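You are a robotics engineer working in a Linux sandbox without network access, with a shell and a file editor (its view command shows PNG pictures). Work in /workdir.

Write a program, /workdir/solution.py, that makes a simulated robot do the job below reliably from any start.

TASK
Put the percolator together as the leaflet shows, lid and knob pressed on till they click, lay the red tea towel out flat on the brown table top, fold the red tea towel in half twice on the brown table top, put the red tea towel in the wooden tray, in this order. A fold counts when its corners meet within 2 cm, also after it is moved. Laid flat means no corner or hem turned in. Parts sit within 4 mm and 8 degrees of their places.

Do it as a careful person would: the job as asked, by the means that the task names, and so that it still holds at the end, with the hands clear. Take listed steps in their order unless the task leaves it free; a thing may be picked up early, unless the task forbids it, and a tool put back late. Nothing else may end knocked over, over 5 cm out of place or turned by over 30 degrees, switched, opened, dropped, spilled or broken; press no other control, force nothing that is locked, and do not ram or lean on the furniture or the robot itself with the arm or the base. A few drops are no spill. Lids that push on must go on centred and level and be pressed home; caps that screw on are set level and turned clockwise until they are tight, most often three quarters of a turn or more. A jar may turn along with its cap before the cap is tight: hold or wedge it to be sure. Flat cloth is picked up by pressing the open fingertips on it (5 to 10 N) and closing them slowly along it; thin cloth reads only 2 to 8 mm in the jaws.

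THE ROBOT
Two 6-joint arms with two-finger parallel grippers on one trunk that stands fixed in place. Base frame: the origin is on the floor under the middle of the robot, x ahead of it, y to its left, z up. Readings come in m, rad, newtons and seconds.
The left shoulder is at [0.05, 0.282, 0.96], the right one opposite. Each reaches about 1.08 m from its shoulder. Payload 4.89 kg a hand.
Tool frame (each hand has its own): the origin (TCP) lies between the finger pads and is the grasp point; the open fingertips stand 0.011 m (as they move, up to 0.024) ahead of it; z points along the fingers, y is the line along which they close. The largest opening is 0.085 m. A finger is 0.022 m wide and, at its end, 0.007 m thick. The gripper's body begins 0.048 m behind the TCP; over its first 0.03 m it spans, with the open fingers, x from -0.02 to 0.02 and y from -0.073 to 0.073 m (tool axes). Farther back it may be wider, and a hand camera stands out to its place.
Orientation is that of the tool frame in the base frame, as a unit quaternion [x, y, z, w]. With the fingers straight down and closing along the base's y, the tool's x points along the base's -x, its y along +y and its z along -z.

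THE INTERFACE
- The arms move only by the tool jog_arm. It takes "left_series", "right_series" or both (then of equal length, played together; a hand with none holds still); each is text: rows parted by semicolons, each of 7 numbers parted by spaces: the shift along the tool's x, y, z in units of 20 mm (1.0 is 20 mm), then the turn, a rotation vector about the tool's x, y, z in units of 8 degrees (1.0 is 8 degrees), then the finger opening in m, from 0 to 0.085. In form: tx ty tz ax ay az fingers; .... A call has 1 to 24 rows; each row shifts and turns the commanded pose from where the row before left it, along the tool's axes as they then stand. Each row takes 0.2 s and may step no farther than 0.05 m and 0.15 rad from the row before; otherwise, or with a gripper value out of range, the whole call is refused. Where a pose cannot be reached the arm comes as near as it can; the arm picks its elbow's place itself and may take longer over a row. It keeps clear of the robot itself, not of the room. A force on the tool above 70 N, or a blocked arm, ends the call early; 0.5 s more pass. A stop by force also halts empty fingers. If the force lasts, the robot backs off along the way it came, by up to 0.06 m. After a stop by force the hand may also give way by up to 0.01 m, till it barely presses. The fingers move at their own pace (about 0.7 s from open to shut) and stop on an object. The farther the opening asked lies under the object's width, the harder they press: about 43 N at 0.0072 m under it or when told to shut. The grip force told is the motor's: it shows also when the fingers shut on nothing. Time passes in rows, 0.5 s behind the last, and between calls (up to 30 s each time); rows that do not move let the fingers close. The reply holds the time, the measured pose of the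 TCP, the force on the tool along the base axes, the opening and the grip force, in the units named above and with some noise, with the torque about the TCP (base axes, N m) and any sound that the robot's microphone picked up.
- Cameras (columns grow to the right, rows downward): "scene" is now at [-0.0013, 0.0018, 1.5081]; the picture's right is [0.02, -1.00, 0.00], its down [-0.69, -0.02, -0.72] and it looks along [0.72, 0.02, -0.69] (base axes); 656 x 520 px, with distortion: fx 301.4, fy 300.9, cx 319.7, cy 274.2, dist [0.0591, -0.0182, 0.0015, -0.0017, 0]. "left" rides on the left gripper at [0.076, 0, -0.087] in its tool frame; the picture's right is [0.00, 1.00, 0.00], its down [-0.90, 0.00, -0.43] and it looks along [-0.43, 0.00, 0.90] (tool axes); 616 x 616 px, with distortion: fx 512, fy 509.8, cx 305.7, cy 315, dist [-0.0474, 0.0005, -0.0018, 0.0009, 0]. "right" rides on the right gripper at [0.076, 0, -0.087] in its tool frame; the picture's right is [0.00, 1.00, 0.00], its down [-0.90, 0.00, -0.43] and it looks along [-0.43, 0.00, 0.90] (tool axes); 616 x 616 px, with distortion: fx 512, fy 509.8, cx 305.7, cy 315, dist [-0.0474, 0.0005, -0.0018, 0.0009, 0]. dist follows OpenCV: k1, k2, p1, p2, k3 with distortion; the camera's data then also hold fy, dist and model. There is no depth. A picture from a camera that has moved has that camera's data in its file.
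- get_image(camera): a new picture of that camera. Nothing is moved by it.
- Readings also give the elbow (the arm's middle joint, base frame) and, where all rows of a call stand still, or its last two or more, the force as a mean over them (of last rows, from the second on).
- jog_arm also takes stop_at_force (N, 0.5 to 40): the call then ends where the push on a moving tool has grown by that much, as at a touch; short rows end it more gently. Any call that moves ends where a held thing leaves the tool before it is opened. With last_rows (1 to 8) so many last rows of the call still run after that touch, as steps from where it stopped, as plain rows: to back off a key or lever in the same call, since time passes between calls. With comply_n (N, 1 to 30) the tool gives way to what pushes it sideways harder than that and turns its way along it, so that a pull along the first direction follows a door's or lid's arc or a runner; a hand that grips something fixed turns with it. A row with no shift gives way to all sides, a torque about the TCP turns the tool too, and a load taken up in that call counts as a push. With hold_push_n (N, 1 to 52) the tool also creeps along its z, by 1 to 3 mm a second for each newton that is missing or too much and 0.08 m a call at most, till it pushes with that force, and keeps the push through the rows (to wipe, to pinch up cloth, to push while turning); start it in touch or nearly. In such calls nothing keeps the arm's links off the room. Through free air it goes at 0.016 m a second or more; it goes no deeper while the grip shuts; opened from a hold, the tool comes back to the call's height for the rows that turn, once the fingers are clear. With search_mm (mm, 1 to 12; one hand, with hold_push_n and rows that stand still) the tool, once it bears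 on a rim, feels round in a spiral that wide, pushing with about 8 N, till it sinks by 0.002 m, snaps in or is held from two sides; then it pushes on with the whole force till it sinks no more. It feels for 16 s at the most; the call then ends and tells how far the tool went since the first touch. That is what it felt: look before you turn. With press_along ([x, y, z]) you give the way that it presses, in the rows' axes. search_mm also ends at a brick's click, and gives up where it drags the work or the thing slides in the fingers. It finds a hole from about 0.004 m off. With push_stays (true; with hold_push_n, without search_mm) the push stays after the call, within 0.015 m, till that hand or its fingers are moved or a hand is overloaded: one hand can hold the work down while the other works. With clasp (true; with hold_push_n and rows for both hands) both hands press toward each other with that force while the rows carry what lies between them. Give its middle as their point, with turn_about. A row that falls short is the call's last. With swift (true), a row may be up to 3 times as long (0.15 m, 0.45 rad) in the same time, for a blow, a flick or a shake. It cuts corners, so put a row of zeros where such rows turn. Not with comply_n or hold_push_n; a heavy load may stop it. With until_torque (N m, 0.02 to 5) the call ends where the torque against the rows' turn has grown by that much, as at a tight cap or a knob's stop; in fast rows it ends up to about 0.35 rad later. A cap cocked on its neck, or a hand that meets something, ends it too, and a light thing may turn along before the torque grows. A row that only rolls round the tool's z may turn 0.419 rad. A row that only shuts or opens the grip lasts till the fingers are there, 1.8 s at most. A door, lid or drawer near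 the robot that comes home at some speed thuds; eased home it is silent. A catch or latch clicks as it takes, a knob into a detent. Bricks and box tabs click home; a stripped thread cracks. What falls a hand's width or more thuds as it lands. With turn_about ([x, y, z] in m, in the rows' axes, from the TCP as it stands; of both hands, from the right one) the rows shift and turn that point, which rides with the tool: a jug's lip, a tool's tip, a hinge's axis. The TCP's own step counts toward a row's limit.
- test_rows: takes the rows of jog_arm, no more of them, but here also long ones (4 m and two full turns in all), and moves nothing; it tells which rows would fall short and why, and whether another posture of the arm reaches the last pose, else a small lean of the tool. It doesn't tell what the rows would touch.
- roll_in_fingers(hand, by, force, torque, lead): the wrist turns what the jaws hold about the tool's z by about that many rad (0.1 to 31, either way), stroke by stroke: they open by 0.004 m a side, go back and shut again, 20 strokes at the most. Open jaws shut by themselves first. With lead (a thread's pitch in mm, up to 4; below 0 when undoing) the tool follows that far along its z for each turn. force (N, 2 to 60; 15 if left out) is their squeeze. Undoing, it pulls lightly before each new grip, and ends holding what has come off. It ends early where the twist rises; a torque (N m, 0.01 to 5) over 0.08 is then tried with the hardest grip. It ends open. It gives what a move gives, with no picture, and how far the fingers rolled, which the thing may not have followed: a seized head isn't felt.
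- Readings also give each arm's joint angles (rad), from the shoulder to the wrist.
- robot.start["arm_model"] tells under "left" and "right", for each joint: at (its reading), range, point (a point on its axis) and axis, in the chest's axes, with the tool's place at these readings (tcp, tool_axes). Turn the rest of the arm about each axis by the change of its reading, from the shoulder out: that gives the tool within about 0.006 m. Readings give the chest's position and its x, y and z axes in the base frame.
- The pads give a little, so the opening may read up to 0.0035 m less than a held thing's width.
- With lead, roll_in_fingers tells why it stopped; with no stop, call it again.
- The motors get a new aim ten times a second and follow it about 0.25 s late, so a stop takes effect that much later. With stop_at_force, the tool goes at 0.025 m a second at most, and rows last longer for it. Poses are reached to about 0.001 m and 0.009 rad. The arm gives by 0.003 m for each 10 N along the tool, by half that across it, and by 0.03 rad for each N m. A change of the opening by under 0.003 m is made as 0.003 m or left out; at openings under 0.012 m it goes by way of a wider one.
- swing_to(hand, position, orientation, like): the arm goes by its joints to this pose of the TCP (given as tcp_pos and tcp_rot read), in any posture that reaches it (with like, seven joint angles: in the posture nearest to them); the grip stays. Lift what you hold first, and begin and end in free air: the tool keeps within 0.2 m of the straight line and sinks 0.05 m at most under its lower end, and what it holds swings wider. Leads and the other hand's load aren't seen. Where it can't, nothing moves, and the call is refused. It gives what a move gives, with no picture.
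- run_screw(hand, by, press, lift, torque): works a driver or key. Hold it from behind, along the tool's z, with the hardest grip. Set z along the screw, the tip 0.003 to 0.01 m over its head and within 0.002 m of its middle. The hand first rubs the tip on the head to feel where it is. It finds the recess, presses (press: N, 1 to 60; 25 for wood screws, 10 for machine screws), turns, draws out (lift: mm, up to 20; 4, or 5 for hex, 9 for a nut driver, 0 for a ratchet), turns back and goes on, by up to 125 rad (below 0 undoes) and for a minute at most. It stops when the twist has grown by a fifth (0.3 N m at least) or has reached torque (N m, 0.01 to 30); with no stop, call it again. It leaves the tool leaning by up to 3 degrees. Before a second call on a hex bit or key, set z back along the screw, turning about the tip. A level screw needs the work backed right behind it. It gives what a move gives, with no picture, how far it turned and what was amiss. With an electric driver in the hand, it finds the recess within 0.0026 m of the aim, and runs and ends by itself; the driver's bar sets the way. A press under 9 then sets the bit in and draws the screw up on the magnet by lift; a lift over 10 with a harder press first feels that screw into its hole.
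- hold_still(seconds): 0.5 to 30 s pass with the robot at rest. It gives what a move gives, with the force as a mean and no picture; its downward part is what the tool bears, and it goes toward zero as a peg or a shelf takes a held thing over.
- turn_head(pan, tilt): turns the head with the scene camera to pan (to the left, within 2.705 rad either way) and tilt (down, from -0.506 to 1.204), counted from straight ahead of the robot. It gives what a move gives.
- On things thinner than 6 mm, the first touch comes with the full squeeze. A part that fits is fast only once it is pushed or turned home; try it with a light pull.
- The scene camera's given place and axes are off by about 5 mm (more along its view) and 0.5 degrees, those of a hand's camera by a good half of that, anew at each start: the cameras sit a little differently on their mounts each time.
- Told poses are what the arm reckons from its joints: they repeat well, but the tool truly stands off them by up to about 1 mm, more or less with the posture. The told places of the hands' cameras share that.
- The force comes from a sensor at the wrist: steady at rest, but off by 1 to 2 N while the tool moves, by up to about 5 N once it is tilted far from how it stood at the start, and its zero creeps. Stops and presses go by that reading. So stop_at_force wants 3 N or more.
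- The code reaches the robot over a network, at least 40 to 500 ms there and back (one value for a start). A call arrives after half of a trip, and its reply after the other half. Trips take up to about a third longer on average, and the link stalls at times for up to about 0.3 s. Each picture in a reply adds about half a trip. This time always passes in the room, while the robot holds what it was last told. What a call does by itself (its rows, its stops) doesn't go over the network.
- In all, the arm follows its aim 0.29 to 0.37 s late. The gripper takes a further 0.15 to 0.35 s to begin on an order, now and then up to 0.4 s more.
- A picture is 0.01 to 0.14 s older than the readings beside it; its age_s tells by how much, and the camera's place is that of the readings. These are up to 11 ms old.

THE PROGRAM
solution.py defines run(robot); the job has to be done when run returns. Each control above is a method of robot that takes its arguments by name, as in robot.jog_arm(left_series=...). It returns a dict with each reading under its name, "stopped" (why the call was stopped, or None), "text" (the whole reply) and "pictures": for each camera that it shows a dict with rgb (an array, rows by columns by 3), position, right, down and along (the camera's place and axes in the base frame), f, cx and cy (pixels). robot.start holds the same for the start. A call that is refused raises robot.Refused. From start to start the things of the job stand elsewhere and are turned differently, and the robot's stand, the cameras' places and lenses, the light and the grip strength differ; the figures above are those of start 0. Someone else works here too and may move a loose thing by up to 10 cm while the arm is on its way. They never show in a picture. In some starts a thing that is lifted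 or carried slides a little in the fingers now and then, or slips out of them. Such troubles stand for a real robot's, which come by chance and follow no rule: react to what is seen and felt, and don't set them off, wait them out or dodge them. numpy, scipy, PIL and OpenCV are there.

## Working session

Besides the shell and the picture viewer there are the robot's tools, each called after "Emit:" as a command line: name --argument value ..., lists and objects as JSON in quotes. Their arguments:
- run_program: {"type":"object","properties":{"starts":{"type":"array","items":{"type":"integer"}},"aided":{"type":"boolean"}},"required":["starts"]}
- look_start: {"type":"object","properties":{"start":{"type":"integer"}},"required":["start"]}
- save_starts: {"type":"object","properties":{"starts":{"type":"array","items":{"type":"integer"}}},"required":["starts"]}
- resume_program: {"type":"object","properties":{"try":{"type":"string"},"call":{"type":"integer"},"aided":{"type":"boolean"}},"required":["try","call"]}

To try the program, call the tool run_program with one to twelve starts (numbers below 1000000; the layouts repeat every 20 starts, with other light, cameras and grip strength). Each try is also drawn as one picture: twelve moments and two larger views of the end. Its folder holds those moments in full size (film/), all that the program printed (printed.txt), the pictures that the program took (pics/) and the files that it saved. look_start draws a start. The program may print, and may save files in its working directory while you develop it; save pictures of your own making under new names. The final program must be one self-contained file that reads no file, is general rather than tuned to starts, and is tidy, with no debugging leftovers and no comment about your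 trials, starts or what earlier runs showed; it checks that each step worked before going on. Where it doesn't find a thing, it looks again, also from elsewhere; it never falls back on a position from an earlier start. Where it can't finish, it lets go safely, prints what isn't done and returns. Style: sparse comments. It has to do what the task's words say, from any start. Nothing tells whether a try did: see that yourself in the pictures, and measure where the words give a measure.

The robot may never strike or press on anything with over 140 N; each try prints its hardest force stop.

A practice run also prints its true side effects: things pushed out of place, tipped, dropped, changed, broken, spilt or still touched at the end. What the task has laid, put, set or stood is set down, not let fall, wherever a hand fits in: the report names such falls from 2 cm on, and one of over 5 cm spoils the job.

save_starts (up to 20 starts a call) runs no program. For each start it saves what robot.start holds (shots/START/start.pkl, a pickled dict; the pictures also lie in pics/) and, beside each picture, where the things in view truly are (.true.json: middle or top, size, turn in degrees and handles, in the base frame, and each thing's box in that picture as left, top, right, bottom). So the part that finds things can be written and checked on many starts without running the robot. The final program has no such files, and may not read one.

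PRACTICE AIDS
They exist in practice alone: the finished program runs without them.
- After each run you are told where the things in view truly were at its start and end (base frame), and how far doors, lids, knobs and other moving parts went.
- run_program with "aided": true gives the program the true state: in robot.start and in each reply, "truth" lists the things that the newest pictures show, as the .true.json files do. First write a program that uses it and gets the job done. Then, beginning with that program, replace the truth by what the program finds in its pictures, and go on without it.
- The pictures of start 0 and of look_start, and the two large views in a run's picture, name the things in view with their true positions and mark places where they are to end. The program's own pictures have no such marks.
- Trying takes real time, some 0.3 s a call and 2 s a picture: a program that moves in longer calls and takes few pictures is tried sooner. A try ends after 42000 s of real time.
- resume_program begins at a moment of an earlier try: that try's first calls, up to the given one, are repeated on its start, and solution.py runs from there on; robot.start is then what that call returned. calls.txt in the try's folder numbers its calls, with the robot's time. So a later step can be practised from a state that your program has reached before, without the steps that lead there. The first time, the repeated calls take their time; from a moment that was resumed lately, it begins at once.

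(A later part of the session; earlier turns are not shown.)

```bash
cd /workdir && grep -n "MOUTHS" src/*.py && cat src/c_parts.py src/e_pot.py
```

```text
src/c_parts.py:26:MOUTHS = {BASKET.name: (0.0263, True, 0.41), KNOB.name: (0.0104, False, 0.52)}
src/c_parts.py:174:    radius, on_top, least = MOUTHS[shape.name]
src/e_pot.py:127:        if shape.name in MOUTHS:


# The percolator's parts as the cameras see them

# rings: (radius, height, polarity, the part that shows); walls: (radius, height) at both ends;
# paint: (radius, height) of a plain ring; tilts: the span of tilts in which these edges show; least: the share of them to be seen
ALL, NEAR, OUTER = range(3)
Shape = namedtuple("Shape", "name colour radius top rings walls paint tilts least", defaults=[(0, 0.6), 0.54])
POT = Shape("pot", "blue", 0.05, 0.125, [(0.043, 0.125, 0, ALL), (0.0398, 0.125, -1, ALL), (0.05, 0.0, 0, NEAR)],
            [(0.0497, 0.005, 0.0433, 0.12)], (0.036, 0.118))
STEM = Shape("pump stem", "grey", 0.025, 0.116, [(0.025, 0.0035, 1, ALL), (0.01, 0.061, 0, ALL), (0.0038, 0.1152, 0, ALL)],
             [(0.004, 0.072, 0.004, 0.112)], (0.017, 0.004))
BASKET = Shape("basket", "grey", 0.029, 0.038, [(0.029, 0.038, 1, ALL), (0.0263, 0.038, -1, ALL), (0.007, 0.037, 1, ALL),
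                                                (0.0044, 0.037, -1, ALL), (0.029, 0.0, 0, NEAR)], [], (0.02, 0.03), least=0.7)
DISC = Shape("spreader disc", "grey", 0.03, 0.014, [(0.0297, 0.0033, 1, ALL), (0.008, 0.014, 0, ALL), (0.0044, 0.014, -1, ALL)],
             [], (0.026, 0.003))
LID = Shape("lid", "blue", 0.045, 0.029, [(0.0445, 0.0094, 0, ALL), (0.009, 0.029, 0, ALL)], [], (0.033, 0.013))
KNOB = Shape("knob", "green", 0.015, 0.026, [(0.015, 0.023, 1, ALL), (0.015, 0.0, 0, NEAR)], [(0.015, 0.003, 0.015, 0.02)],
             (0.008, 0.024))
FALLEN_STEM = STEM._replace(rings=[(0.025, 0.0, 0, NEAR), (0.025, 0.0037, 0, NEAR), (0.025, 0.0018, 0, ALL), (0.01, 0.06, 0, ALL)],
                            walls=[(0.004, h, 0.004, h + 0.02) for h in (0.014, 0.035, 0.072, 0.094)],
                            paint=(0, (0.06, 0.015, 0.11, 0.04, 0.085, 0.003)), tilts=(0, 1.85))
STEM_TOP = STEM._replace(rings=STEM.rings[1:], walls=FALLEN_STEM.walls[2:], paint=(0, np.linspace(0.075, 0.112, 6)))
PARTS = [STEM, BASKET, DISC, LID, KNOB]
# For the barrel-shaped parts: the radius of the mouth, whether it is at the top, and the share of its rim that has to show
MOUTHS = {BASKET.name: (0.0263, True, 0.41), KNOB.name: (0.0104, False, 0.52)}
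Pose = namedtuple("Pose", "foot axis share")
WOOD = (0.31, 0.37)


def looks_of(shape):
    """The shapes by which a part is known however it lies."""
    r, top = shape.radius, shape.top
    barrel = shape._replace(rings=[(r, top, 0, ALL), (r, 0, 0, NEAR)], walls=[(r, 0.003, r, top - 0.003)],
                            paint=(0.4 * top, top / 2), tilts=(0, 1.6), least=0.54)
    outline = barrel._replace(rings=[(r, top - 0.001, 0, OUTER), (r, 0.001, 0, OUTER)], least=0.6)
    knob = [barrel._replace(least=0.72), outline._replace(tilts=(1.57, 1.6)), outline._replace(tilts=(0, 1.2))]
    return {STEM.name: [FALLEN_STEM], BASKET.name: [BASKET, barrel], KNOB.name: knob}.get(shape.name, [shape])


def pot_hull(foot):
    return np.array([foot + [*(r * toward(a)), h] for a in range(0, 360, 15) for r, h in ((0.05, 0), (0.044, 0.127), (0.01, 0.148))])


def edges_of(shape, foot, axis, eye, density=1.0):
    """The edges of a round thing that show from the eye; foot and axis may be arrays."""
    foot, axis = np.asarray(foot, float)[..., None, :], axis[..., None, :]
    above = ((eye - foot) * axis).sum(-1)
    u = unit(eye - foot - above[..., None] * axis)
    v = np.cross(axis, u)
    points, tangents, polarity = [], [], []
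    for radius, height, sign, part in shape.rings:
        count = int(density * (12 + 1100 * radius))
        a = (np.linspace(0, 2 * np.pi, count, endpoint=False) if part == ALL else np.linspace(-1.1, 1.1, count // 2))[:, None]
        if part == OUTER:
            a = a + np.pi * ((above - height) * (height - shape.top / 2) > 0)[..., None]
        points.append(foot + height * axis + radius * (np.cos(a) * u + np.sin(a) * v))
        tangents.append(np.cos(a) * v - np.sin(a) * u)
        polarity += [sign] * a.shape[-2]
    for r0, h0, r1, h1 in shape.walls:
        t = np.linspace(0, 1, int(8 * density))[:, None]
        radius, height = r0 + (r1 - r0) * t, h0 + (h1 - h0) * t
        slant = np.clip((r0 + (r1 - r0) / (h1 - h0) * (above - h0)) / ((eye - foot) * u).sum(-1), -0.9, 0.9)[..., None]
        for side in (1, -1):
            points.append(foot + height * axis + radius * (slant * u + side * np.sqrt(1 - slant ** 2) * v))
            tangents.append(np.broadcast_to(axis, points[-1].shape))
            polarity += [0] * len(t)
    return np.concatenate(points, -2), np.concatenate(tangents, -2), np.array(polarity)


def fit_shape(view, shape, foot, axis=UP, shift=0.004, lift=0.0006, tilt=1e-4):
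    top, axes = foot + shape.top * axis, tipped_to(axis)

    def pose(x):
        leaning = axes @ Rot.from_rotvec([x[3], x[4], 0]).apply(UP)
        return top + x[:3] - shape.top * leaning, leaning

    x, share = fit_edges(view, lambda y: edges_of(shape, *pose(y), view.pos), np.zeros(5), [shift, shift, lift, tilt, tilt])
    return Pose(*pose(x), share)


def edge_scores(view, shape, feet, axis=UP, span=1.5):
    points, tangents, polarity = edges_of(shape, feet, axis, view.pos, 0.5)
    uv, n = view.normals(points, tangents)
    seen = view.sees(uv)
    return (np.minimum(view.steps(uv, n, polarity, span), 1.0) * seen).sum(-1) / np.maximum(seen.sum(-1), 0.6 * seen.shape[-1])


def balanced(view):
    """Redness, yellowness and lightness, less the colour cast that the table top shows."""
    red, yellow, light = chroma(view.rgb, 1.5)
    uv = view.project(grid((FRONT + 0.01, 1.0), (-0.5, 0.2), (TABLE, TABLE), 0.01))
    wood = sample(np.dstack([red, yellow]), uv)[view.sees(uv)] - WOOD
    wood = wood[np.abs(wood).max(1, initial=0) < 0.25]
    cast = np.median(wood, 0) if len(wood) > 30 else (0, 0)
    return red - cast[0], yellow - cast[1], light


def painted(view, colour):
    red, yellow, _ = balanced(view)
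    if colour == "blue":
        return (red + yellow < -0.25).astype(np.float32)
    pale = (np.abs(yellow) < 0.22) & (red > -0.3)
    return (pale & (red < (0.04 if colour == "green" else 0.22))).astype(np.float32)


def best_fit(view, shape, feet, gap, tries=3, span=1.5, axis=UP, **freedom):
    """Fits the shape from the most promising of these places."""
    best = Pose(np.zeros(3), UP, 0.0)
    scores = edge_scores(view, shape, feet, axis, span) if len(feet) else np.zeros(1)
    for _ in range(tries):
        if scores.max() < 0.2:
            break
        foot = feet[scores.argmax()]
        best = max(best, fit_shape(view, shape, foot, axis, **freedom), key=lambda p: p.share)
        scores = scores * (norm(feet - foot) > gap)
    return best


def grid(xs, ys, zs, step):
    return np.stack(np.meshgrid(*(np.arange(lo, hi + 1e-6, step) for lo, hi in (xs, ys, zs))), -1).reshape(-1, 3)


def find_on_table(view, shape, xs, ys, height=0.0):
    step = np.clip(0.006 * (view.pos[2] - TABLE - height - shape.top), 0.001, 0.0025)
    feet = grid(xs, ys, [TABLE + height] * 2, step)
    uv = view.project(feet[:, None] + np.c_[shape.paint[0] * toward(np.arange(0, 360, 45)), np.full(8, shape.paint[1])])
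    seen = view.sees(uv)
    feet = feet[(sample(painted(view, shape.colour), uv) * seen).sum(1) > np.maximum(0.55 * seen.sum(1), 2.5)]
    return best_fit(view, shape, feet, 0.005, 5)


def find_fallen(views, shape, xs, ys, heights, posts=()):
    """Finds a part that leans, with its lowest point between these heights and its foot on no post, by sifting ever closer guesses."""
    def poses(guesses):
        tilt = np.maximum(norm(guesses[..., 3:]), least)[..., None]
        axis = np.concatenate([unit(guesses[..., 3:]) * np.sin(tilt), np.cos(tilt)], -1)
        return guesses[..., :3] + UP * shape.radius * np.sin(tilt), axis

    def scores(guesses, span):
        return sum(edge_scores(view, shape, *poses(guesses), span) for view in views)

    random, (least, steepest) = np.random.default_rng(0), shape.tilts
    lo, hi = np.array([xs, ys, np.add(heights, TABLE), (-steepest, steepest), (-steepest, steepest)]).T
    guesses = random.uniform(lo, hi, (2000000, 5))
    guesses = guesses[norm(guesses[:, 3:]) < steepest]
    paint = cv2.dilate(painted(views[0], shape.colour), None, iterations=2) * views[0].mask
    for angle, height in np.broadcast(range(0, 360, 60), shape.paint[1]):
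        foot, axis = poses(guesses)
        if len(guesses):
            guesses = guesses[sample(paint, views[0].project(foot + height * axis + [*(shape.paint[0] * toward(angle)), 0])) > 0]
    for x, y, radius, _ in posts:
        guesses = guesses[norm(guesses[:, :2] - (x, y)) > radius]
    if not len(guesses):
        return Pose(np.zeros(3), UP, 0.0)
    guesses = guesses[np.argsort(-scores(guesses[:10000], 4))[:256]]
    for span in (4, 4, 3, 2.5, 2, 1.5, 1, 1, 1):
        noise = random.normal(size=(len(guesses), 60, 5)) * random.uniform(size=(60, 1)) * [1, 1, 1, *[1 / max(shape.top, 0.03)] * 2]
        trials = np.clip(guesses[:, None] + 0.0007 * span * noise, lo, hi)
        score = scores(trials, span)
        guesses = trials[np.arange(len(trials)), score.argmax(1)][np.argsort(-score.max(1))[:len(trials) // 2 + 1]]
    foot, axis = poses(guesses[0])
    return Pose(foot, axis, np.mean([fit_shape(view, shape, foot, axis, 0.0006).share for view in views]))


def other_end(shape, pose):
    return Pose(pose.foot + shape.top * pose.axis, -pose.axis, pose.share)


def right_way_round(view, shape, pose):
    """The pose of a barrel-shaped part, by whether its mouth shows at the end that faces the camera."""
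    if (view.pos - pose.foot) @ pose.axis < 0:
        pose = other_end(shape, pose)
    radius, on_top, least = MOUTHS[shape.name]
    feet = pose.foot + grid((-0.004, 0.004), (-0.004, 0.004), (-0.004, 0.004), 0.001)
    mouth = best_fit(view, shape._replace(rings=[(radius, shape.top, -1, ALL)], walls=[]), feet, 0.002, axis=pose.axis, shift=0.001, tilt=0.08)
    log("mouth", round(mouth.share, 2))
    return pose if (mouth.share > least) == on_top else other_end(shape, pose)


# Putting the percolator together

# grip: the width held; opening: the jaws before and after; tips: the fingertips' height over the part's foot;
# entry, seat: the height of its foot over the table where it meets its place and where it is home
Job = namedtuple("Job", "shape grip opening tips entry seat clicks")
JOBS = [Job(STEM, 0.008, 0.03, 0.092, 0.012, 0.004, False), Job(BASKET, 0.014, 0.026, 0.0292, 0.120, 0.065, False),
        Job(DISC, 0.016, 0.034, 0.005, 0.120, 0.103, False), Job(LID, 0.018, 0.038, 0.0195, 0.125, 0.1186, True),
        Job(KNOB, 0.03, 0.048, 0.010, 0.1476, 0.137, True)]
LID_SEAT = JOBS[3].seat
LEAFLET_X = 1.06
TABLE_AND_LEAFLET = [(FRONT + 50, 0, 50, -0.008), (LEAFLET_X + 50, 0, 50, 0.3)]
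# For the parts that can tip over: the tilt at which they lie, and their grips as (height on the axis, width, roll of the hand)
TIPPED = {STEM.name: (100, [(0.083, 0.008, 0), (0.035, 0.008, 0)]), BASKET.name: (90, [(0.021, 0.058, 0), (0.019, 0.038, 90)]),
          KNOB.name: (90, [(0.016, 0.03, 0), (0.013, 0.026, 90)])}


def hand_balls(width):
    """The hand as balls (x, y, z, radius) in the tool frame."""
    y, tip = width / 2, tip_ahead(width)
    half = [(x, y + 0.004, z, 0.006) for x in (-0.006, 0.006) for z in (tip - 0.006, tip - 0.018)]
    half += [(0, y + 0.006, tip - 0.035, 0.014), (0, y + 0.018, tip - 0.052, 0.018), (0, 0.053, -0.065, 0.02), (0, 0.02, -0.068, 0.022)]
    middle = [(0, 0, -0.11, 0.045), (0, 0, -0.16, 0.045), (0.045, 0, -0.1, 0.02), (0.08, 0.012, -0.095, 0.022), (0.08, -0.012, -0.095, 0.022)]
    return np.array(half + [(x, -y, z, r) for x, y, z, r in half] + middle)


def clearance(pos, R, width, posts, load=()):
    """The least gap between the hand, with the balls of its load, and upright posts (x, y, radius, height)."""
    balls, posts = np.vstack([hand_balls(width), *load]), np.array(posts)
    centres = (pos + balls[:, :3] @ R.T)[:, None]
    beside, above = norm(centres[..., :2] - posts[:, :2]) - posts[:, 2], centres[..., 2] - TABLE - posts[:, 3]
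    return (np.hypot(np.maximum(beside, 0), np.maximum(above, 0)) - balls[:, 3:]).min()


def spout_heading(view, foot):
    red, yellow, light = balanced(view)
    dark = ((light < np.median(light) - 0.3) & (np.abs(red) < 0.2) & (np.abs(yellow) < 0.2)).astype(np.float32)
    body = view.without(pot_hull(foot))
    angles = np.arange(0, 360, 2)
    score = 0
    for image, outline in ((painted(view, "blue"), [(0.062, 0.078), (0.068, 0.088), (0.074, 0.1), (0.078, 0.11)]),
                           (dark, [(-0.058, 0.11), (-0.07, 0.11), (-0.078, 0.1), (-0.078, 0.08), (-0.078, 0.06), (-0.068, 0.04)])):
        uv = view.project(np.stack([foot + np.c_[r * toward(angles), np.full(len(angles), h)] for r, h in outline], 1))
        score = score + ((sample(image, uv) - 0.3) * body.sees(uv)).mean(1)
    return angles[ndi.gaussian_filter1d(score, 2, mode="wrap").argmax()]


def right_edge(view):
    """Where the table ends on the right: the wood's grain runs along y, so the first sharp change along y is its edge."""
    ys = np.arange(-0.36, -0.66, -0.002)
    uv = view.project(np.stack([*np.meshgrid(np.arange(0.66, 0.92, 0.004), ys), np.full((len(ys), 65), TABLE)], -1))
    tone, seen = sample(view.tone, uv), view.sees(uv)
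    both = seen[3:] & seen[:-3]
    share = (both & (norm(tone[3:] - tone[:-3]) > 0.5)).sum(1) / np.maximum(both.sum(1), 15)
    ends = np.flatnonzero((share > 0.7) | (both.sum(1) < 15))
    return ys[ends[0] if len(ends) else -1]


class Assembly:
    def __init__(self, rig):
        self.rig, self.hand = rig, rig.right
        self.places, self.spout, self.stem_off, self.done = {}, 0.0, np.zeros(3), []
        self.taken_at, self.fallen = None, None

    def pot_posts(self):
        pot = self.places[POT.name][:2]
        return [(*pot, 0.05, 0.135), (*pot, 0.016, 0.165 if KNOB in self.done else 0.135)] + [
            (*(pot + r * toward(self.spout)), 0.014, 0.122) for r in (-0.078, -0.06, 0.06, 0.078)]

    def posts(self, without):
        return self.pot_posts() + [(*self.places[s.name][:2], s.radius, s.top) for s in PARTS if s is not without and s not in self.done]

    def travel(self, pos, R, width=None, height=0.2):
        hand = self.hand
        z = max(TABLE + height, min(hand.pos[2], pos[2]))
        hand.move((np.r_[hand.pos[:2], max(z, hand.pos[2])],), (np.r_[pos[:2], max(z, pos[2])], R, width), (pos,))

    def locate(self, view, shape, span=None):
        """Finds a thing on the table, anywhere or within span of its last place, and notes where it stands."""
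        xs, ys = ((0.62, 1.05), (-0.6, 0.3)) if span is None else self.places[shape.name][:2, None] + [-span, span]
        lidded = shape is POT and LID in self.done
        found = find_on_table(view, LID if lidded else shape, xs, ys, LID_SEAT * lidded)
< truncated lines 265-359 >
...out of reach" % job.shape.name)

    def take(self, job):
        """Grips the part; gives the axes to carry it with and its pose in the tool, or None."""
        hand, shape = self.hand, job.shape
        fallen, self.fallen = self.fallen, None
        foot, axis = fallen[:2] if fallen else (self.places[shape.name], UP)
        R, over = self.plan(job, foot, axis)
        self.travel(foot + axis * (shape.top + 0.045), R, job.opening)
        foot = foot if fallen else self.locate(hand.look(), shape, 0.02)
        if foot is None:
            return None
        grasp = self.held_at(job, foot, R, axis)
        hand.settle(self.held_at(job._replace(tips=shape.top + 0.004, grip=job.opening), foot, R, axis), R)
        hand.feel(grasp)
        log("down", (hand.pos - grasp) * 1000, hand.force)
        if norm(hand.pos - grasp) < 0.003 and abs(hand.grip(0) - job.grip) < 0.005:
            self.taken_at = grasp, R
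            return over, Pose(hand.R.T @ (foot - hand.pos), hand.R.T @ axis, 1.0)
        hand.grip(job.opening)
        return None

    def has_room(self, shape, pos, R, width):
        """Whether the hand can come to this pose from above and along its fingers, beside this part."""
        posts = self.posts(shape) + TABLE_AND_LEAFLET
        way = [(pos - back * R[:, 2], R) for back in (0, 0.02, 0.045)] + [(pos + UP * 0.05, R), (at(pos - 0.06 * R[:, 2], 0.25), R)]
        return all(clearance(*pose, width, posts) > 0.003 for pose in way) and self.hand.reaches(*way)

    def free_places(self, shape, tilt, yaws):
        """The feet and axes with which the part can rest at this tilt, the best first; a low hand needs the table's edge."""
        posts, found, best = np.array(self.posts(shape)), [], (FRONT + (0.05 + shape.top) * (tilt == 0), -0.27)
        for spot, yaw in product(grid((FRONT + 0.07, FRONT + 0.22), (-0.42, -0.12), (TABLE, TABLE), 0.03), yaws):
            foot, axes = spot + UP * shape.radius * toward(tilt)[1], turn(UP, yaw) @ turn(Y, tilt)
            line = np.linspace(foot, foot + shape.top * axes[:, 2], 5)[:, :2]
            room = min((norm(line[:, None] - posts[:, :2]) - posts[:, 2]).min(), 0.09)
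            if room > 0.03 and line[-1, 0] > FRONT + 0.03 and -0.45 < line[-1, 1] < -0.1:
                found.append((np.abs(line[-2] - best) @ (1, 0.5) - 4 * room, foot, axes))
        return [place[1:] for place in sorted(found, key=lambda place: place[0])[:40]]

    def grips_on(self, shape, fallen, grip, lean):
        """The poses in which the hand can take the fallen part at this lean to its axis, each with the part's axes."""
        height, width, roll = grip
        for flip, spin in product((0, 180), sorted(range(-168, 181, 12), key=abs)):
            own = turn(UP, heading(fallen.axis)) @ turn(Y, np.degrees(np.arccos(fallen.axis[2]))) @ turn(UP, spin)
            R = own @ tool(0, lean, roll + flip)
            grasp = fallen.foot + height * fallen.axis - R[:, 2] * (tip_ahead(width) - 0.008)
            lift = max(0, TABLE + 0.001 + tip_drop(R, width + 0.006) - grasp[2])
            if abs(R[2, 1]) < 0.42 and lift < 0.01 and self.has_room(shape, grasp + UP * lift, R, width + 0.02):
                yield grasp + UP * lift, R, own

    def plan_righting(self, shape, fallen):
        """A grip on the fallen part and the pose that stands it on a free place, or else lays it there."""
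        tilt, grips = TIPPED[shape.name]
        standing, lying = self.free_places(shape, 0, (0, 30, -30)), self.free_places(shape, tilt, (180, 135, -135, 90, -90))
        ways = [(standing, grips[0], lean) for lean in (66, 55, 78)]
        leans = sorted(range(70, 161, 15), key=lambda lean: abs(lean - 95 + 30 * fallen.axis[2]))
        ways += [(lying, grip, lean) for grip in grips for lean in ([90] if grip[2] else leans)]
        for places, grip, lean in ways:
            for grasp, R, own in islice(self.grips_on(shape, fallen, grip, lean), 3):
                for foot, axes in places:
                    down, final = foot + axes @ own.T @ (grasp - fallen.foot), axes @ own.T @ R
                    if down[2] - tip_drop(final, grip[1]) > TABLE and self.has_room(shape, down, final, grip[1] + 0.02):
                        return grip[1], (grasp, R), (down, final), foot
        raise Trouble("the fallen %s is out of reach" % shape.name)

    def carrying_height(self, shape, fallen, pos, R):
        """The least height at which the hand can bring the part that it has just taken over that pose."""
        hand, posts = self.hand, self.posts(shape) + TABLE_AND_LEAFLET
        load = [(*((fallen.foot + h * fallen.axis - hand.pos) @ hand.R), shape.radius) for h in np.linspace(0, shape.top, 4)]
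        first, last = (np.r_[p[:2], hand.angles(p, axes)] for p, axes in ((hand.pos, hand.R), (pos, R)))
        for height in np.arange(max(hand.pos[2], pos[2]) - TABLE + 0.02, 0.24, 0.025):
            way = [(at(x, height), axes_of(x[2:])) for x in np.linspace(first, last, 14)]
            if all(clearance(*pose, hand.width, posts, load) > 0.012 for pose in way) and hand.reaches(*way):
                return height
        return 0.24

    def swing(self, pos, R, width, height=0.24):
        """Travels to a steeply leaning pose, waiting above it while the arm falls short; False if the fingers lose their load."""
        hand, least = self.hand, self.hand.width - 0.005 if width == 0 else -1
        hand.move((at(hand.pos, max(hand.pos[2] - TABLE, height)),))
        for stop, tries in (((at(pos, height), R, width), 3), ((pos, R), 1)):
            if not any(hand.width < least or hand.move(stop) for _ in range(tries)) and hand.width > least:
                raise Trouble("the arm does not come round")
        return hand.width > least

    def turn_up(self, shape):
        """Takes a part that has tipped over a step toward standing."""
        hand, fallen, self.fallen = self.hand, self.fallen, None
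        width, (grasp, R), (down, final), foot = self.plan_righting(shape, fallen)
        log("right", grasp, hand.angles(grasp, R), down, hand.angles(down, final), foot, final @ R.T @ fallen.axis)
        self.rig.left.move((at((0.55, 0.5), 0.38),))
        self.swing(grasp - 0.045 * R[:, 2], R, width + 0.02)
        hand.settle(grasp - 0.03 * R[:, 2], R)
        hand.feel(grasp)
        log("down", (hand.pos - grasp) * 1000, hand.force)
        if abs(hand.grip(0) - width) < 0.005:
            SHOT("across", [hand])
            self.taken_at, over = (grasp, R), down + UP * 0.014
            log("height", self.carrying_height(shape, fallen, over, final))
            if self.swing(over, final, 0, self.carrying_height(shape, fallen, over, final)):
                self.places[shape.name] = at(foot)
                SHOT("upright", [hand])
                hand.feel(down - UP * 0.008, 0.008)
                log("stood", (hand.pos - down) * 1000, hand.force, TRUTH(shape))
        hand.grip(width + 0.02)
        hand.shift(-0.045 * hand.R[:, 2], speed=0.08)

    def in_hand(self, view, shape, held):
        """The part's pose in the tool as the picture shows it, for it may have slid."""
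        plain = shape._replace(rings=[(r, h, 0, part) for r, h, _, part in shape.rings])
        best = held._replace(share=0.5)
        for slant in (0, 5, -5, 11, -11):
            T = turn(Y, slant)
            feet = view.tool_pos + (T @ held.foot + grid((-0.006, 0.006), (0, 0), (-0.003, 0.009), 0.001)) @ view.tool_R.T
            found = best_fit(view, plain, feet, 0.002, axis=view.tool_R @ T @ held.axis, shift=0.002, lift=0.002, tilt=0.04)
            if found.share > best.share:
                best = Pose(view.tool_R.T @ (found.foot - view.tool_pos), view.tool_R.T @ found.axis, found.share)
            if best.share > 0.62:
                break
        log("held", (best.foot - held.foot) * 1000, np.degrees(best.axis - held.axis), round(best.share, 2))
        return best

    def press(self, push):
        hand = self.hand
        self.rig.play({hand: [(hand.pos, hand.R, 0)] * 5}, hold_push_n=push, press_along=list(-hand.R[2]))
        log("press", push, hand.pos, hand.force, hand.width)

    def insert(self, job, R, held):
        """Brings the held part to its seat; False if it left the fingers on the way."""
        hand, shape = self.hand, job.shape
        for nudge in (0 * X, 0 * X, X, -X, Y, -Y):
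            for _ in range(3):
                over = self.places[POT.name] + UP * (max(job.entry, 0.125) + 0.045) - R @ held.foot
                self.travel(over, R, height=over[2] - TABLE)
                if abs(hand.width - job.grip) > 0.005:
                    return False
                view = hand.look()
                held = self.in_hand(view, shape, held)
                view.hide(edges_of(shape, view.tool_pos + view.tool_R @ held.foot, view.tool_R @ held.axis, view.pos)[0], 3)
                pot = self.locate(view, POT, 0.012)
                if pot is not None:
                    break
                self.find(POT)
            else:
                raise Trouble("the pot was not found")
            upright = Rot.align_vectors([UP], [R @ held.axis])[0].as_matrix() @ R
            base = pot + 0.002 * nudge + self.stem_off * (shape in (BASKET, DISC)) - upright @ held.foot
            hand.settle(base + UP * (job.entry + 0.005), upright)
            rest, snaps = hand.force[2], self.rig.snaps
            if hand.feel(base + UP * max(job.entry - 0.006, job.seat - 0.004), 0.01) and job.entry - job.seat > 0.003:
                hand.feel(base + UP * (job.seat - 0.005), 0.02)
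            log("in", (hand.pos - base) * 1000, hand.force)
            if abs(hand.width - job.grip) > 0.005:
                return False
            if job.clicks:
                self.press(20)
            if self.rig.snaps > snaps or hand.pos[2] - base[2] < job.seat + (0.004 if job.clicks else 0.008):
                for push in (35, 46) * job.clicks:
                    if self.rig.snaps == snaps:
                        self.press(push)
                hand.bear(rest + 1)
                hand.grip(job.grip + 0.008)
                hand.move((at(hand.pos, max(0.125, job.seat + shape.top) + 0.06),))
                if job.clicks and self.rig.snaps == snaps:
                    self.push_home(job)
                return True
            hand.bear(rest)
        raise Trouble("the %s would not go into its place" % shape.name)

    def push_home(self, job):
        """Presses on the part's top with the shut fingers."""
        hand, pot = self.hand, self.places[POT.name]
        R = tool(hand.bearing(pot), 10)
        top = at(pot, job.seat + job.shape.top + tip_drop(R, 0)) - R[:, 2] * [1, 1, 0] * tip_ahead(0)
        hand.move((top + UP * 0.015, R, 0))
        rest = hand.force[2]
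        hand.feel(top - UP * 0.005)
        self.press(52)
        hand.bear(rest)
        hand.move((hand.pos + UP * 0.04, None, job.opening))

    def seated(self, job):
        """Looks whether the part sits in its place."""
        view, shape = self.hand.look(), job.shape
        pot = self.places[POT.name]
        if not job.clicks:
            pot = fit_shape(view, POT, pot, lift=0.002).foot
        found = best_fit(view, shape, grid(*(pot[:2, None] + [-0.005, 0.005]), [pot[2] + job.seat] * 2, 0.0007), 0.002, lift=0.001)
        off = (found.foot - pot) * [1, 1, 0]
        log("seated", (found.foot - pot) * 1000, round(found.share, 2), TRUTH(shape))
        if shape in (STEM, BASKET) and found.share > 0.45:
            self.stem_off = off
        return found.share > (0.35 if shape is STEM else 0.5) and norm(off) < 0.005

    def fit(self, job):
        self.fallen = None
        for _ in range(12):
            felt_home = False
            if self.fallen and self.fallen.axis[2] < 0.8 and job.shape.name in TIPPED:
                self.turn_up(job.shape)
            else:
                taken = self.take(job)
                felt_home = taken and self.insert(job, *taken)
                if felt_home and self.seated(job):
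                    return
            self.hand.move((at(self.hand.pos, 0.22), None, job.opening))
            if not self.trace(job.shape) and not self.lies_askew(job, felt_home):
                return self.push_home(job) if job.clicks else None
        raise Trouble("the %s is not in its place" % job.shape.name)

    def put_down(self):
        """Sets a part that is still in the hand back where it was taken."""
        hand = self.hand
        if hand.asked == 0 and hand.width > 0.004:
            if self.taken_at:
                grasp, R = self.taken_at
                self.travel(grasp + UP * 0.03, R, height=0.3)
                hand.feel(grasp - UP * 0.01)
            hand.grip(hand.width + 0.012)
            hand.shift(UP * 0.06, speed=0.08)

    def run(self):
        self.find(POT, *PARTS)
        for job in JOBS:
            log("==", job.shape.name)
            self.fit(job)
            self.done.append(job.shape)
        self.taken_at = None

    def slide(self, goal):
        """Leads the finished percolator over the table by its knob, with a light pull that also tries the knob and the lid."""
        hand, job = self.hand, JOBS[-1]
        for _ in range(4):
            pot = self.places[POT.name]
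            R = next((R for R in (tool(hand.bearing(pot), lean) for lean in (10, 18, 26))
                      if hand.reaches((at(pot, 0.24), R), (at(goal, 0.24), R))), tool(hand.bearing(pot), 34))
            self.travel(at(pot, 0.215), R, job.opening, 0.215)
            pot = self.locate(hand.look(), POT, 0.02)
            if pot is None:
                self.find(POT)
                continue
            grasp = self.held_at(job, pot + UP * job.seat, R)
            hand.settle(grasp + UP * 0.022, R)
            hand.feel(grasp)
            rest = hand.force[2]
            fast = abs(hand.grip(0) - job.grip) < 0.005 and hand.bear(rest - 2.5)
            log("pull", fast, hand.force, (hand.pos - grasp) * 1000)
            if fast:
                hand.shift(at(goal) - at(pot), speed=0.07)
                self.places[POT.name] = at(pot + hand.pos - grasp)
                log("slid", hand.force, (hand.pos - grasp) * 1000)
            else:
                hand.feel(grasp - UP * 0.003)
            hand.bear(rest + 1)
            hand.grip(job.opening)
            hand.move((at(hand.pos, 0.215),))
            if not fast:
                self.push_home(job)
            elif self.locate(hand.look(), POT, 0.01) is not None and self.seated(job) and norm(self.places[POT.name] - at(goal)) < 0.015:
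                return
        raise Trouble("the percolator's lid and knob don't hold")

    def make_room(self):
        """Sets the percolator aside; gives the place where it stood."""
        home = self.places[POT.name]
        self.travel(at((0.74, -0.46), 0.31), tool(), OPEN)
        edge = right_edge(self.hand.look())
        log("edge", edge)
        self.slide((min(home[0], 0.85), min(home[1], max(edge + 0.075, -0.46))))
        return home
```

```bash
cd /workdir && sed -i 's/KNOB.name: (0.0104, False, 0.52)/KNOB.name: (0.0104, False, 0.59)/' src/c_parts.py && python3 build.py && grep -nE "log\(|SHOT|SCENE|TRUTH|truth|open\(|pickle|imwrite" solution.py; cp solution.py clean_v3.py; diff clean_v2.py clean_v3.py | wc -l; python3 -c "import ast;ast.parse(open('solution.py').read())"; grep -n "#" solution.py | head -60
```

```text
undefined set()
unused set()
attrs never read set()
1957 lines; longest 147
240:    x = np.log(cv2.GaussianBlur(rgb.astype(np.float32), (0, 0), blur) + 4)
152
107:# Cameras
244:# The percolator's parts as the cameras see them
246:# rings: (radius, height, polarity, the part that shows); walls: (radius, height) at both ends;
247:# paint: (radius, height) of a plain ring; tilts: the span of tilts in which these edges show; least: the share of them to be seen
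266:# For the barrel-shaped parts: the radius of the mouth, whether it is at the top, and the share of its rim that has to show
421:# Moving the robot
556:# Putting the percolator together
558:# grip: the width held; opening: the jaws before and after; tips: the fingertips' height over the part's foot;
559:# entry, seat: the height of its foot over the table where it meets its place and where it is home
567:# For the parts that can tip over: the tilt at which they lie, and their grips as (height on the axis, width, roll of the hand)
985:# Seeing the towel and the tray
1309:# Handling cloth
1312:# spot: where the jaws shut; sweep: how far they travel to it while they shut; R: the tool's axes; span: the opening before;
1313:# rise: how much higher the inner finger stands than the outer one, which travels
1558:# Spreading, folding and putting away the towel
1663:            # Held by a diagonal, it lies double: the hand that stays is the one to which the upper layer's long hem runs.
1685:        # Laid away by its near hem it is turned over, so that what was tucked under comes to lie on top.
```

Emit:
run_program --starts '[1036,1037,1038,1039,1040,1041,1042,1043,1044,1045,1046,1047]' --aided false

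```text
start 1036: the program ran to its end; ended at 588 s after 304 calls; force stops 0; side effects: none; picture: runs/061_start1036/film.png
truly, at the start (base frame, m): percolator pot middle [0.821, -0.121, 0.802], turned -7.0 degrees; pump stem middle [0.646, -0.084, 0.798], turned -56.0 degrees; grounds basket middle [0.794, -0.273, 0.759], turned 162.0 degrees; spreader disc middle [0.901, -0.367, 0.747], turned 55.0 degrees; percolator lid middle [0.67, -0.258, 0.754], turned -27.0 degrees; lid knob middle [0.769, -0.405, 0.753], turned 76.0 degrees; red tea towel middle [0.88, 0.064, 0.756], its own corners [[0.806, 0.121, 0.741], [0.907, 0.094, 0.743], [1.058, 0.054, 0.741], [0.842, -0.041, 0.741]], 31% lying open; brown table top top [0.91, 0.1, 0.74], turned -90.0 degrees; wooden tray inside top [0.894, 0.363, 0.744], turned -64.0 degrees
truly, at the end (base frame, m): percolator pot middle [0.82, -0.122, 0.802], turned -7.0 degrees; percolator lid middle [0.817, -0.122, 0.873], turned -19.0 degrees; lid knob middle [0.817, -0.122, 0.89], turned 97.0 degrees; red tea towel middle [0.89, 0.365, 0.748], its own corners [[0.774, 0.387, 0.745], [0.776, 0.386, 0.753], [0.775, 0.391, 0.747], [0.774, 0.385, 0.747]], 27% lying open; brown table top top [0.91, 0.1, 0.74], turned -90.0 degrees; wooden tray inside top [0.894, 0.363, 0.744], turned -64.0 degrees; leaflet middle [1.063, -0.286, 0.873], turned -89.0 degrees
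Done.

start 1037: the program ran to its end; ended at 1309 s after 552 calls; force stops 0; side effects: none; picture: runs/061_start1037/film.png
truly, at the start (base frame, m): percolator pot middle [0.894, -0.135, 0.802], turned -147.0 degrees; pump stem middle [0.918, -0.358, 0.798], turned 56.0 degrees; grounds basket middle [0.71, -0.087, 0.759], turned -144.0 degrees; spreader disc middle [0.736, -0.246, 0.747], turned -51.0 degrees; percolator lid middle [0.677, -0.37, 0.754], turned 42.0 degrees; lid knob middle [0.899, -0.291, 0.753], turned -2.0 degrees; red tea towel middle [0.909, 0.109, 0.757], its own corners [[0.831, 0.133, 0.741], [0.924, 0.156, 0.741], [1.052, 0.149, 0.741], [0.969, -0.046, 0.741]], 30% lying open; brown table top top [0.91, 0.1, 0.74], turned -90.0 degrees; wooden tray inside top [0.823, 0.402, 0.744], turned -91.0 degrees; wooden tray middle [0.823, 0.402, 0.755], turned -91.0 degrees
truly, at the end (base frame, m): percolator pot middle [0.895, -0.135, 0.802], turned -149.0 degrees; percolator lid middle [0.897, -0.134, 0.873], turned 55.0 degrees; lid knob middle [0.897, -0.134, 0.89], turned 6.0 degrees; red tea towel middle [0.824, 0.41, 0.748], its own corners [[0.731, 0.485, 0.746], [0.729, 0.476, 0.752], [0.731, 0.48, 0.749], [0.731, 0.483, 0.747]], 26% lying open; brown table top top [0.91, 0.1, 0.74], turned -90.0 degrees; wooden tray inside top [0.823, 0.402, 0.744], turned -91.0 degrees; leaflet middle [1.122, -0.264, 0.873], turned -91.0 degrees; wooden tray middle [0.823, 0.402, 0.755], turned -91.0 degrees
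Done.

start 1038: the program ran to its end; ended at 1122 s after 537 calls; force stops 0; side effects: none; picture: runs/061_start1038/film.png
truly, at the start (base frame, m): percolator pot middle [0.899, -0.135, 0.802], turned 59.0 degrees; pump stem middle [0.892, -0.412, 0.798], turned -172.0 degrees; grounds basket middle [0.674, -0.03, 0.759], turned -79.0 degrees; spreader disc middle [0.752, -0.062, 0.747], turned 90.0 degrees; percolator lid middle [0.685, -0.275, 0.754], turned -60.0 degrees; lid knob middle [0.753, -0.142, 0.753], turned 94.0 degrees; red tea towel middle [0.848, 0.111, 0.759], its own corners [[0.775, 0.118, 0.741], [0.865, 0.155, 0.744], [0.99, 0.15, 0.741], [0.84, -0.001, 0.741]], 27% lying open; wooden tray inside top [0.835, 0.462, 0.744], turned -103.0 degrees; wooden tray middle [0.835, 0.462, 0.755], turned -103.0 degrees
truly, at the end (base frame, m): percolator pot middle [0.9, -0.137, 0.802], turned 59.0 degrees; percolator lid middle [0.899, -0.139, 0.873], turned -54.0 degrees; lid knob middle [0.899, -0.139, 0.89], turned 93.0 degrees; red tea towel middle [0.83, 0.469, 0.748], its own corners [[0.756, 0.559, 0.747], [0.756, 0.561, 0.748], [0.753, 0.554, 0.757], [0.756, 0.563, 0.745]], 26% lying open; brown table top top [0.91, 0.1, 0.74], turned -90.0 degrees; wooden tray inside top [0.835, 0.462, 0.744], turned -103.0 degrees; leaflet middle [1.106, -0.295, 0.873], turned -88.0 degrees; wooden tray middle [0.835, 0.462, 0.755], turned -103.0 degrees
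Done.

start 1039: the program ran to its end; ended at 884 s after 377 calls; force stops 0; side effects: none; picture: runs/061_start1039/film.png
truly, at the start (base frame, m): percolator pot middle [0.89, -0.126, 0.802], turned -76.0 degrees; pump stem middle [0.736, -0.314, 0.798], turned -31.0 degrees; grounds basket middle [0.647, -0.228, 0.759], turned 76.0 degrees; spreader disc middle [0.738, -0.066, 0.747], turned 42.0 degrees; percolator lid middle [0.903, -0.369, 0.754], turned 58.0 degrees; lid knob middle [0.816, -0.265, 0.753], turned 61.0 degrees; red tea towel middle [0.872, 0.203, 0.757], its own corners [[0.776, 0.202, 0.741], [0.86, 0.259, 0.743], [1.03, 0.262, 0.741], [0.875, 0.087, 0.741]], 31% lying open; brown table top top [0.91, 0.15, 0.74], turned -90.0 degrees; wooden tray inside top [0.9, 0.527, 0.744], turned -69.0 degrees
truly, at the end (base frame, m): percolator pot middle [0.892, -0.126, 0.802], turned -76.0 degrees; percolator lid middle [0.891, -0.124, 0.873], turned 75.0 degrees; lid knob middle [0.891, -0.124, 0.89], turned 69.0 degrees; red tea towel middle [0.885, 0.529, 0.748], its own corners [[0.771, 0.553, 0.75], [0.77, 0.565, 0.746], [0.772, 0.564, 0.747], [0.77, 0.559, 0.749]], 27% lying open; brown table top top [0.91, 0.15, 0.74], turned -90.0 degrees; wooden tray inside top [0.9, 0.527, 0.744], turned -69.0 degrees; leaflet middle [1.095, -0.299, 0.873], turned -87.0 degrees
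Done.

start 1040: the program ran to its end; ended at 624 s after 304 calls; force stops 0; side effects: none; picture: runs/061_start1040/film.png
truly, at the start (base frame, m): percolator pot middle [0.918, -0.2, 0.802], turned 0.0 degrees; pump stem middle [0.712, -0.254, 0.798], turned -54.0 degrees; grounds basket middle [0.946, -0.402, 0.759], turned -149.0 degrees; spreader disc middle [0.659, -0.014, 0.747], turned -9.0 degrees; percolator lid middle [0.713, -0.374, 0.754], turned 22.0 degrees; lid knob middle [0.924, -0.32, 0.753], turned 26.0 degrees; red tea towel middle [0.885, 0.067, 0.759], its own corners [[0.805, 0.096, 0.741], [0.902, 0.114, 0.743], [1.059, 0.069, 0.741], [0.885, -0.024, 0.741]], 28% lying open; brown table top top [0.91, 0.1, 0.74], turned -90.0 degrees; wooden tray inside top [0.839, 0.455, 0.744], turned -89.0 degrees; wooden tray middle [0.839, 0.455, 0.755], turned -89.0 degrees
truly, at the end (base frame, m): percolator pot middle [0.919, -0.199, 0.802], turned 0.0 degrees; percolator lid middle [0.916, -0.199, 0.873], turned 32.0 degrees; lid knob middle [0.916, -0.199, 0.89], turned -6.0 degrees; red tea towel middle [0.837, 0.46, 0.748], its own corners [[0.738, 0.525, 0.748], [0.739, 0.528, 0.751], [0.738, 0.523, 0.756], [0.739, 0.524, 0.745]], 26% lying open; brown table top top [0.91, 0.1, 0.74], turned -90.0 degrees; wooden tray inside top [0.839, 0.455, 0.744], turned -89.0 degrees; leaflet middle [1.114, -0.34, 0.873], turned -90.0 degrees; wooden tray middle [0.839, 0.455, 0.755], turned -89.0 degrees
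Done.

start 1041: the program ran to its end; ended at 724 s after 374 calls; force stops 0; side effects: none; picture: runs/061_start1041/film.png
truly, at the start (base frame, m): percolator pot middle [0.89, -0.154, 0.802], turned 15.0 degrees; pump stem middle [0.679, -0.368, 0.798], turned 80.0 degrees; grounds basket middle [0.731, -0.15, 0.759], turned -109.0 degrees; spreader disc middle [0.725, -0.057, 0.747], turned 97.0 degrees; percolator lid middle [0.926, -0.351, 0.754], turned 108.0 degrees; lid knob middle [0.683, -0.253, 0.753], turned 30.0 degrees; red tea towel middle [0.915, 0.123, 0.758], its own corners [[0.814, 0.126, 0.741], [0.916, 0.17, 0.741], [1.091, 0.172, 0.741], [0.908, 0.026, 0.741]], 29% lying open; brown table top top [0.91, 0.1, 0.74], turned -90.0 degrees
truly, at the end (base frame, m): percolator pot middle [0.889, -0.153, 0.802], turned 14.0 degrees; percolator lid middle [0.886, -0.154, 0.873], turned 126.0 degrees; lid knob middle [0.886, -0.154, 0.89], turned 33.0 degrees; red tea towel middle [0.925, 0.489, 0.748], its own corners [[0.828, 0.556, 0.751], [0.824, 0.557, 0.749], [0.826, 0.555, 0.745], [0.827, 0.551, 0.752]], 27% lying open; brown table top top [0.91, 0.1, 0.74], turned -90.0 degrees; wooden tray inside top [0.926, 0.482, 0.744], turned -87.0 degrees; leaflet middle [1.115, -0.3, 0.873], turned -89.0 degrees
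Done.

start 1042: the program ran to its end; ended at 831 s after 388 calls; force stops 0; side effects: none; picture: runs/061_start1042/film.png
truly, at the start (base frame, m): percolator pot middle [0.853, -0.156, 0.802], turned 73.0 degrees; pump stem middle [0.789, -0.314, 0.798], turned -2.0 degrees; grounds basket middle [0.666, -0.345, 0.759], turned -71.0 degrees; spreader disc middle [0.729, -0.121, 0.747], turned 3.0 degrees; percolator lid middle [0.767, -0.409, 0.754], turned 93.0 degrees; lid knob middle [0.695, -0.249, 0.753], turned 179.0 degrees; red tea towel middle [0.868, 0.134, 0.762], its own corners [[0.782, 0.153, 0.741], [0.883, 0.175, 0.741], [1.019, 0.17, 0.742], [0.856, 0.062, 0.741]], 21% lying open; wooden tray inside top [0.845, 0.449, 0.744], turned -118.0 degrees; wooden tray middle [0.845, 0.449, 0.755], turned -118.0 degrees
truly, at the end (base frame, m): percolator pot middle [0.855, -0.156, 0.802], turned 73.0 degrees; percolator lid middle [0.854, -0.159, 0.873], turned 110.0 degrees; lid knob middle [0.854, -0.159, 0.89], turned -177.0 degrees; red tea towel middle [0.833, 0.459, 0.747], its own corners [[0.78, 0.56, 0.751], [0.784, 0.566, 0.745], [0.784, 0.569, 0.747], [0.783, 0.566, 0.749]], 27% lying open; brown table top top [0.91, 0.1, 0.74], turned -90.0 degrees; wooden tray inside top [0.845, 0.449, 0.744], turned -118.0 degrees; leaflet middle [1.114, -0.295, 0.873], turned -88.0 degrees; wooden tray middle [0.845, 0.449, 0.755], turned -118.0 degrees
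Done.

start 1043: the program ran to its end; ended at 688 s after 297 calls; force stops 0; side effects: none; picture: runs/061_start1043/film.png
truly, at the start (base frame, m): percolator pot middle [0.928, -0.189, 0.802], turned -78.0 degrees; pump stem middle [0.8, -0.069, 0.798], turned -72.0 degrees; grounds basket middle [0.894, -0.329, 0.759], turned -173.0 degrees; spreader disc middle [0.698, -0.061, 0.747], turned -41.0 degrees; percolator lid middle [0.686, -0.38, 0.754], turned -41.0 degrees; lid knob middle [0.809, -0.163, 0.753], turned -136.0 degrees; red tea towel middle [0.848, 0.129, 0.758], its own corners [[0.765, 0.14, 0.741], [0.853, 0.179, 0.741], [0.994, 0.188, 0.741], [0.893, 0.044, 0.741]], 29% lying open; wooden tray inside top [0.886, 0.357, 0.744], turned -92.0 degrees; wooden tray middle [0.886, 0.357, 0.755], turned -92.0 degrees
truly, at the end (base frame, m): percolator pot middle [0.928, -0.189, 0.802], turned -78.0 degrees; percolator lid middle [0.928, -0.187, 0.873], turned -30.0 degrees; lid knob middle [0.928, -0.187, 0.89], turned -140.0 degrees; red tea towel middle [0.882, 0.365, 0.748], its own corners [[0.789, 0.434, 0.752], [0.783, 0.43, 0.746], [0.785, 0.434, 0.746], [0.786, 0.438, 0.747]], 26% lying open; brown table top top [0.91, 0.1, 0.74], turned -90.0 degrees; wooden tray inside top [0.886, 0.357, 0.744], turned -92.0 degrees; leaflet middle [1.115, -0.338, 0.873], turned -88.0 degrees
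Done.

start 1044: the program ran to its end; ended at 695 s after 341 calls; force stops 0; side effects: none; picture: runs/061_start1044/film.png
truly, at the start (base frame, m): percolator pot middle [0.918, -0.2, 0.802], turned 0.0 degrees; pump stem middle [0.782, -0.187, 0.798], turned 70.0 degrees; grounds basket middle [0.681, -0.153, 0.759], turned -124.0 degrees; spreader disc middle [0.783, -0.071, 0.747], turned 100.0 degrees; percolator lid middle [0.924, -0.329, 0.754], turned -103.0 degrees; lid knob middle [0.689, -0.059, 0.753], turned 56.0 degrees; red tea towel middle [0.903, 0.127, 0.761], its own corners [[0.816, 0.131, 0.741], [0.91, 0.17, 0.743], [1.046, 0.158, 0.741], [0.904, 0.023, 0.742]], 24% lying open; brown table top top [0.91, 0.1, 0.74], turned -90.0 degrees; wooden tray inside top [0.914, 0.404, 0.744], turned -111.0 degrees
truly, at the end (base frame, m): percolator pot middle [0.916, -0.2, 0.802], turned 0.0 degrees; percolator lid middle [0.913, -0.2, 0.873], turned -115.0 degrees; lid knob middle [0.913, -0.2, 0.89], turned 40.0 degrees; red tea towel middle [0.902, 0.413, 0.748], its own corners [[0.839, 0.514, 0.747], [0.844, 0.514, 0.752], [0.84, 0.51, 0.754], [0.838, 0.515, 0.745]], 27% lying open; brown table top top [0.91, 0.1, 0.74], turned -90.0 degrees; wooden tray inside top [0.914, 0.404, 0.744], turned -111.0 degrees; leaflet middle [1.117, -0.319, 0.873], turned -90.0 degrees
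Done.

start 1045: the program ran to its end; ended at 642 s after 316 calls; force stops 0; side effects: none; picture: runs/061_start1045/film.png
truly, at the start (base frame, m): percolator pot middle [0.889, -0.167, 0.802], turned 92.0 degrees; pump stem middle [0.784, -0.289, 0.798], turned 32.0 degrees; grounds basket middle [0.84, -0.382, 0.759], turned 159.0 degrees; spreader disc middle [0.778, -0.124, 0.747], turned -76.0 degrees; percolator lid middle [0.657, -0.331, 0.754], turned -34.0 degrees; lid knob middle [0.963, -0.406, 0.753], turned -41.0 degrees; red tea towel middle [0.813, 0.149, 0.758], its own corners [[0.742, 0.189, 0.741], [0.839, 0.172, 0.741], [0.982, 0.119, 0.741], [0.779, 0.081, 0.741]], 25% lying open; wooden tray inside top [0.859, 0.425, 0.744], turned -59.0 degrees; wooden tray middle [0.859, 0.425, 0.755], turned -59.0 degrees
truly, at the end (base frame, m): percolator pot middle [0.89, -0.168, 0.802], turned 92.0 degrees; percolator lid middle [0.89, -0.171, 0.873], turned -26.0 degrees; lid knob middle [0.89, -0.171, 0.89], turned -27.0 degrees; red tea towel middle [0.847, 0.427, 0.749], its own corners [[0.734, 0.442, 0.754], [0.729, 0.43, 0.745], [0.726, 0.442, 0.745], [0.729, 0.438, 0.747]], 27% lying open; brown table top top [0.91, 0.1, 0.74], turned -90.0 degrees; wooden tray inside top [0.859, 0.425, 0.744], turned -59.0 degrees; leaflet middle [1.114, -0.34, 0.873], turned -90.0 degrees; wooden tray middle [0.859, 0.425, 0.755], turned -59.0 degrees
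Done.

start 1046: the program ran to its end; ended at 694 s after 360 calls; force stops 0; side effects: none; picture: runs/061_start1046/film.png
truly, at the start (base frame, m): percolator pot middle [0.79, -0.192, 0.802], turned 5.0 degrees; pump stem middle [0.778, -0.055, 0.798], turned -148.0 degrees; grounds basket middle [0.897, -0.382, 0.759], turned 63.0 degrees; spreader disc middle [0.669, -0.301, 0.747], turned -172.0 degrees; percolator lid middle [0.733, -0.409, 0.754], turned -102.0 degrees; lid knob middle [0.655, 0.018, 0.753], turned -44.0 degrees; red tea towel middle [0.869, 0.138, 0.758], its own corners [[0.775, 0.124, 0.745], [0.861, 0.192, 0.749], [1.008, 0.216, 0.741], [0.884, 0.088, 0.748]], 27% lying open; brown table top top [0.91, 0.1, 0.74], turned -90.0 degrees; wooden tray inside top [0.938, 0.494, 0.744], turned -115.0 degrees; wooden tray middle [0.938, 0.494, 0.755], turned -115.0 degrees
truly, at the end (base frame, m): percolator pot middle [0.792, -0.192, 0.802], turned 5.0 degrees; percolator lid middle [0.789, -0.192, 0.873], turned -88.0 degrees; lid knob middle [0.789, -0.192, 0.89], turned -59.0 degrees; red tea towel middle [0.925, 0.504, 0.748], its own corners [[0.866, 0.605, 0.748], [0.868, 0.609, 0.747], [0.869, 0.611, 0.745], [0.862, 0.601, 0.751]], 27% lying open; brown table top top [0.91, 0.1, 0.74], turned -90.0 degrees; wooden tray inside top [0.938, 0.494, 0.744], turned -115.0 degrees; leaflet middle [1.09, -0.289, 0.873], turned -95.0 degrees
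Done.

start 1047: the program ran to its end; ended at 789 s after 385 calls; force stops 0; side effects: none; picture: runs/061_start1047/film.png
truly, at the start (base frame, m): percolator pot middle [0.893, -0.164, 0.802], turned 98.0 degrees; pump stem middle [0.794, -0.404, 0.798], turned -3.0 degrees; grounds basket middle [0.752, -0.066, 0.759], turned 169.0 degrees; spreader disc middle [0.877, -0.39, 0.747], turned 159.0 degrees; percolator lid middle [0.752, -0.27, 0.754], turned 13.0 degrees; lid knob middle [0.764, -0.153, 0.753], turned 72.0 degrees; red tea towel middle [0.856, 0.155, 0.757], its own corners [[0.768, 0.169, 0.741], [0.867, 0.187, 0.742], [1.019, 0.205, 0.741], [0.848, 0.041, 0.741]], 29% lying open; brown table top top [0.91, 0.1, 0.74], turned -90.0 degrees; wooden tray inside top [0.851, 0.428, 0.744], turned -120.0 degrees; wooden tray middle [0.851, 0.428, 0.755], turned -120.0 degrees
truly, at the end (base frame, m): percolator pot middle [0.891, -0.163, 0.802], turned 98.0 degrees; percolator lid middle [0.891, -0.166, 0.873], turned 18.0 degrees; lid knob middle [0.891, -0.166, 0.89], turned 68.0 degrees; red tea towel middle [0.845, 0.439, 0.748], its own corners [[0.797, 0.547, 0.747], [0.8, 0.548, 0.749], [0.797, 0.543, 0.751], [0.798, 0.547, 0.745]], 27% lying open; brown table top top [0.91, 0.1, 0.74], turned -90.0 degrees; wooden tray inside top [0.851, 0.428, 0.744], turned -120.0 degrees; leaflet middle [1.071, -0.324, 0.873], turned -90.0 degrees; wooden tray middle [0.851, 0.428, 0.755], turned -120.0 degrees
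Done.
```

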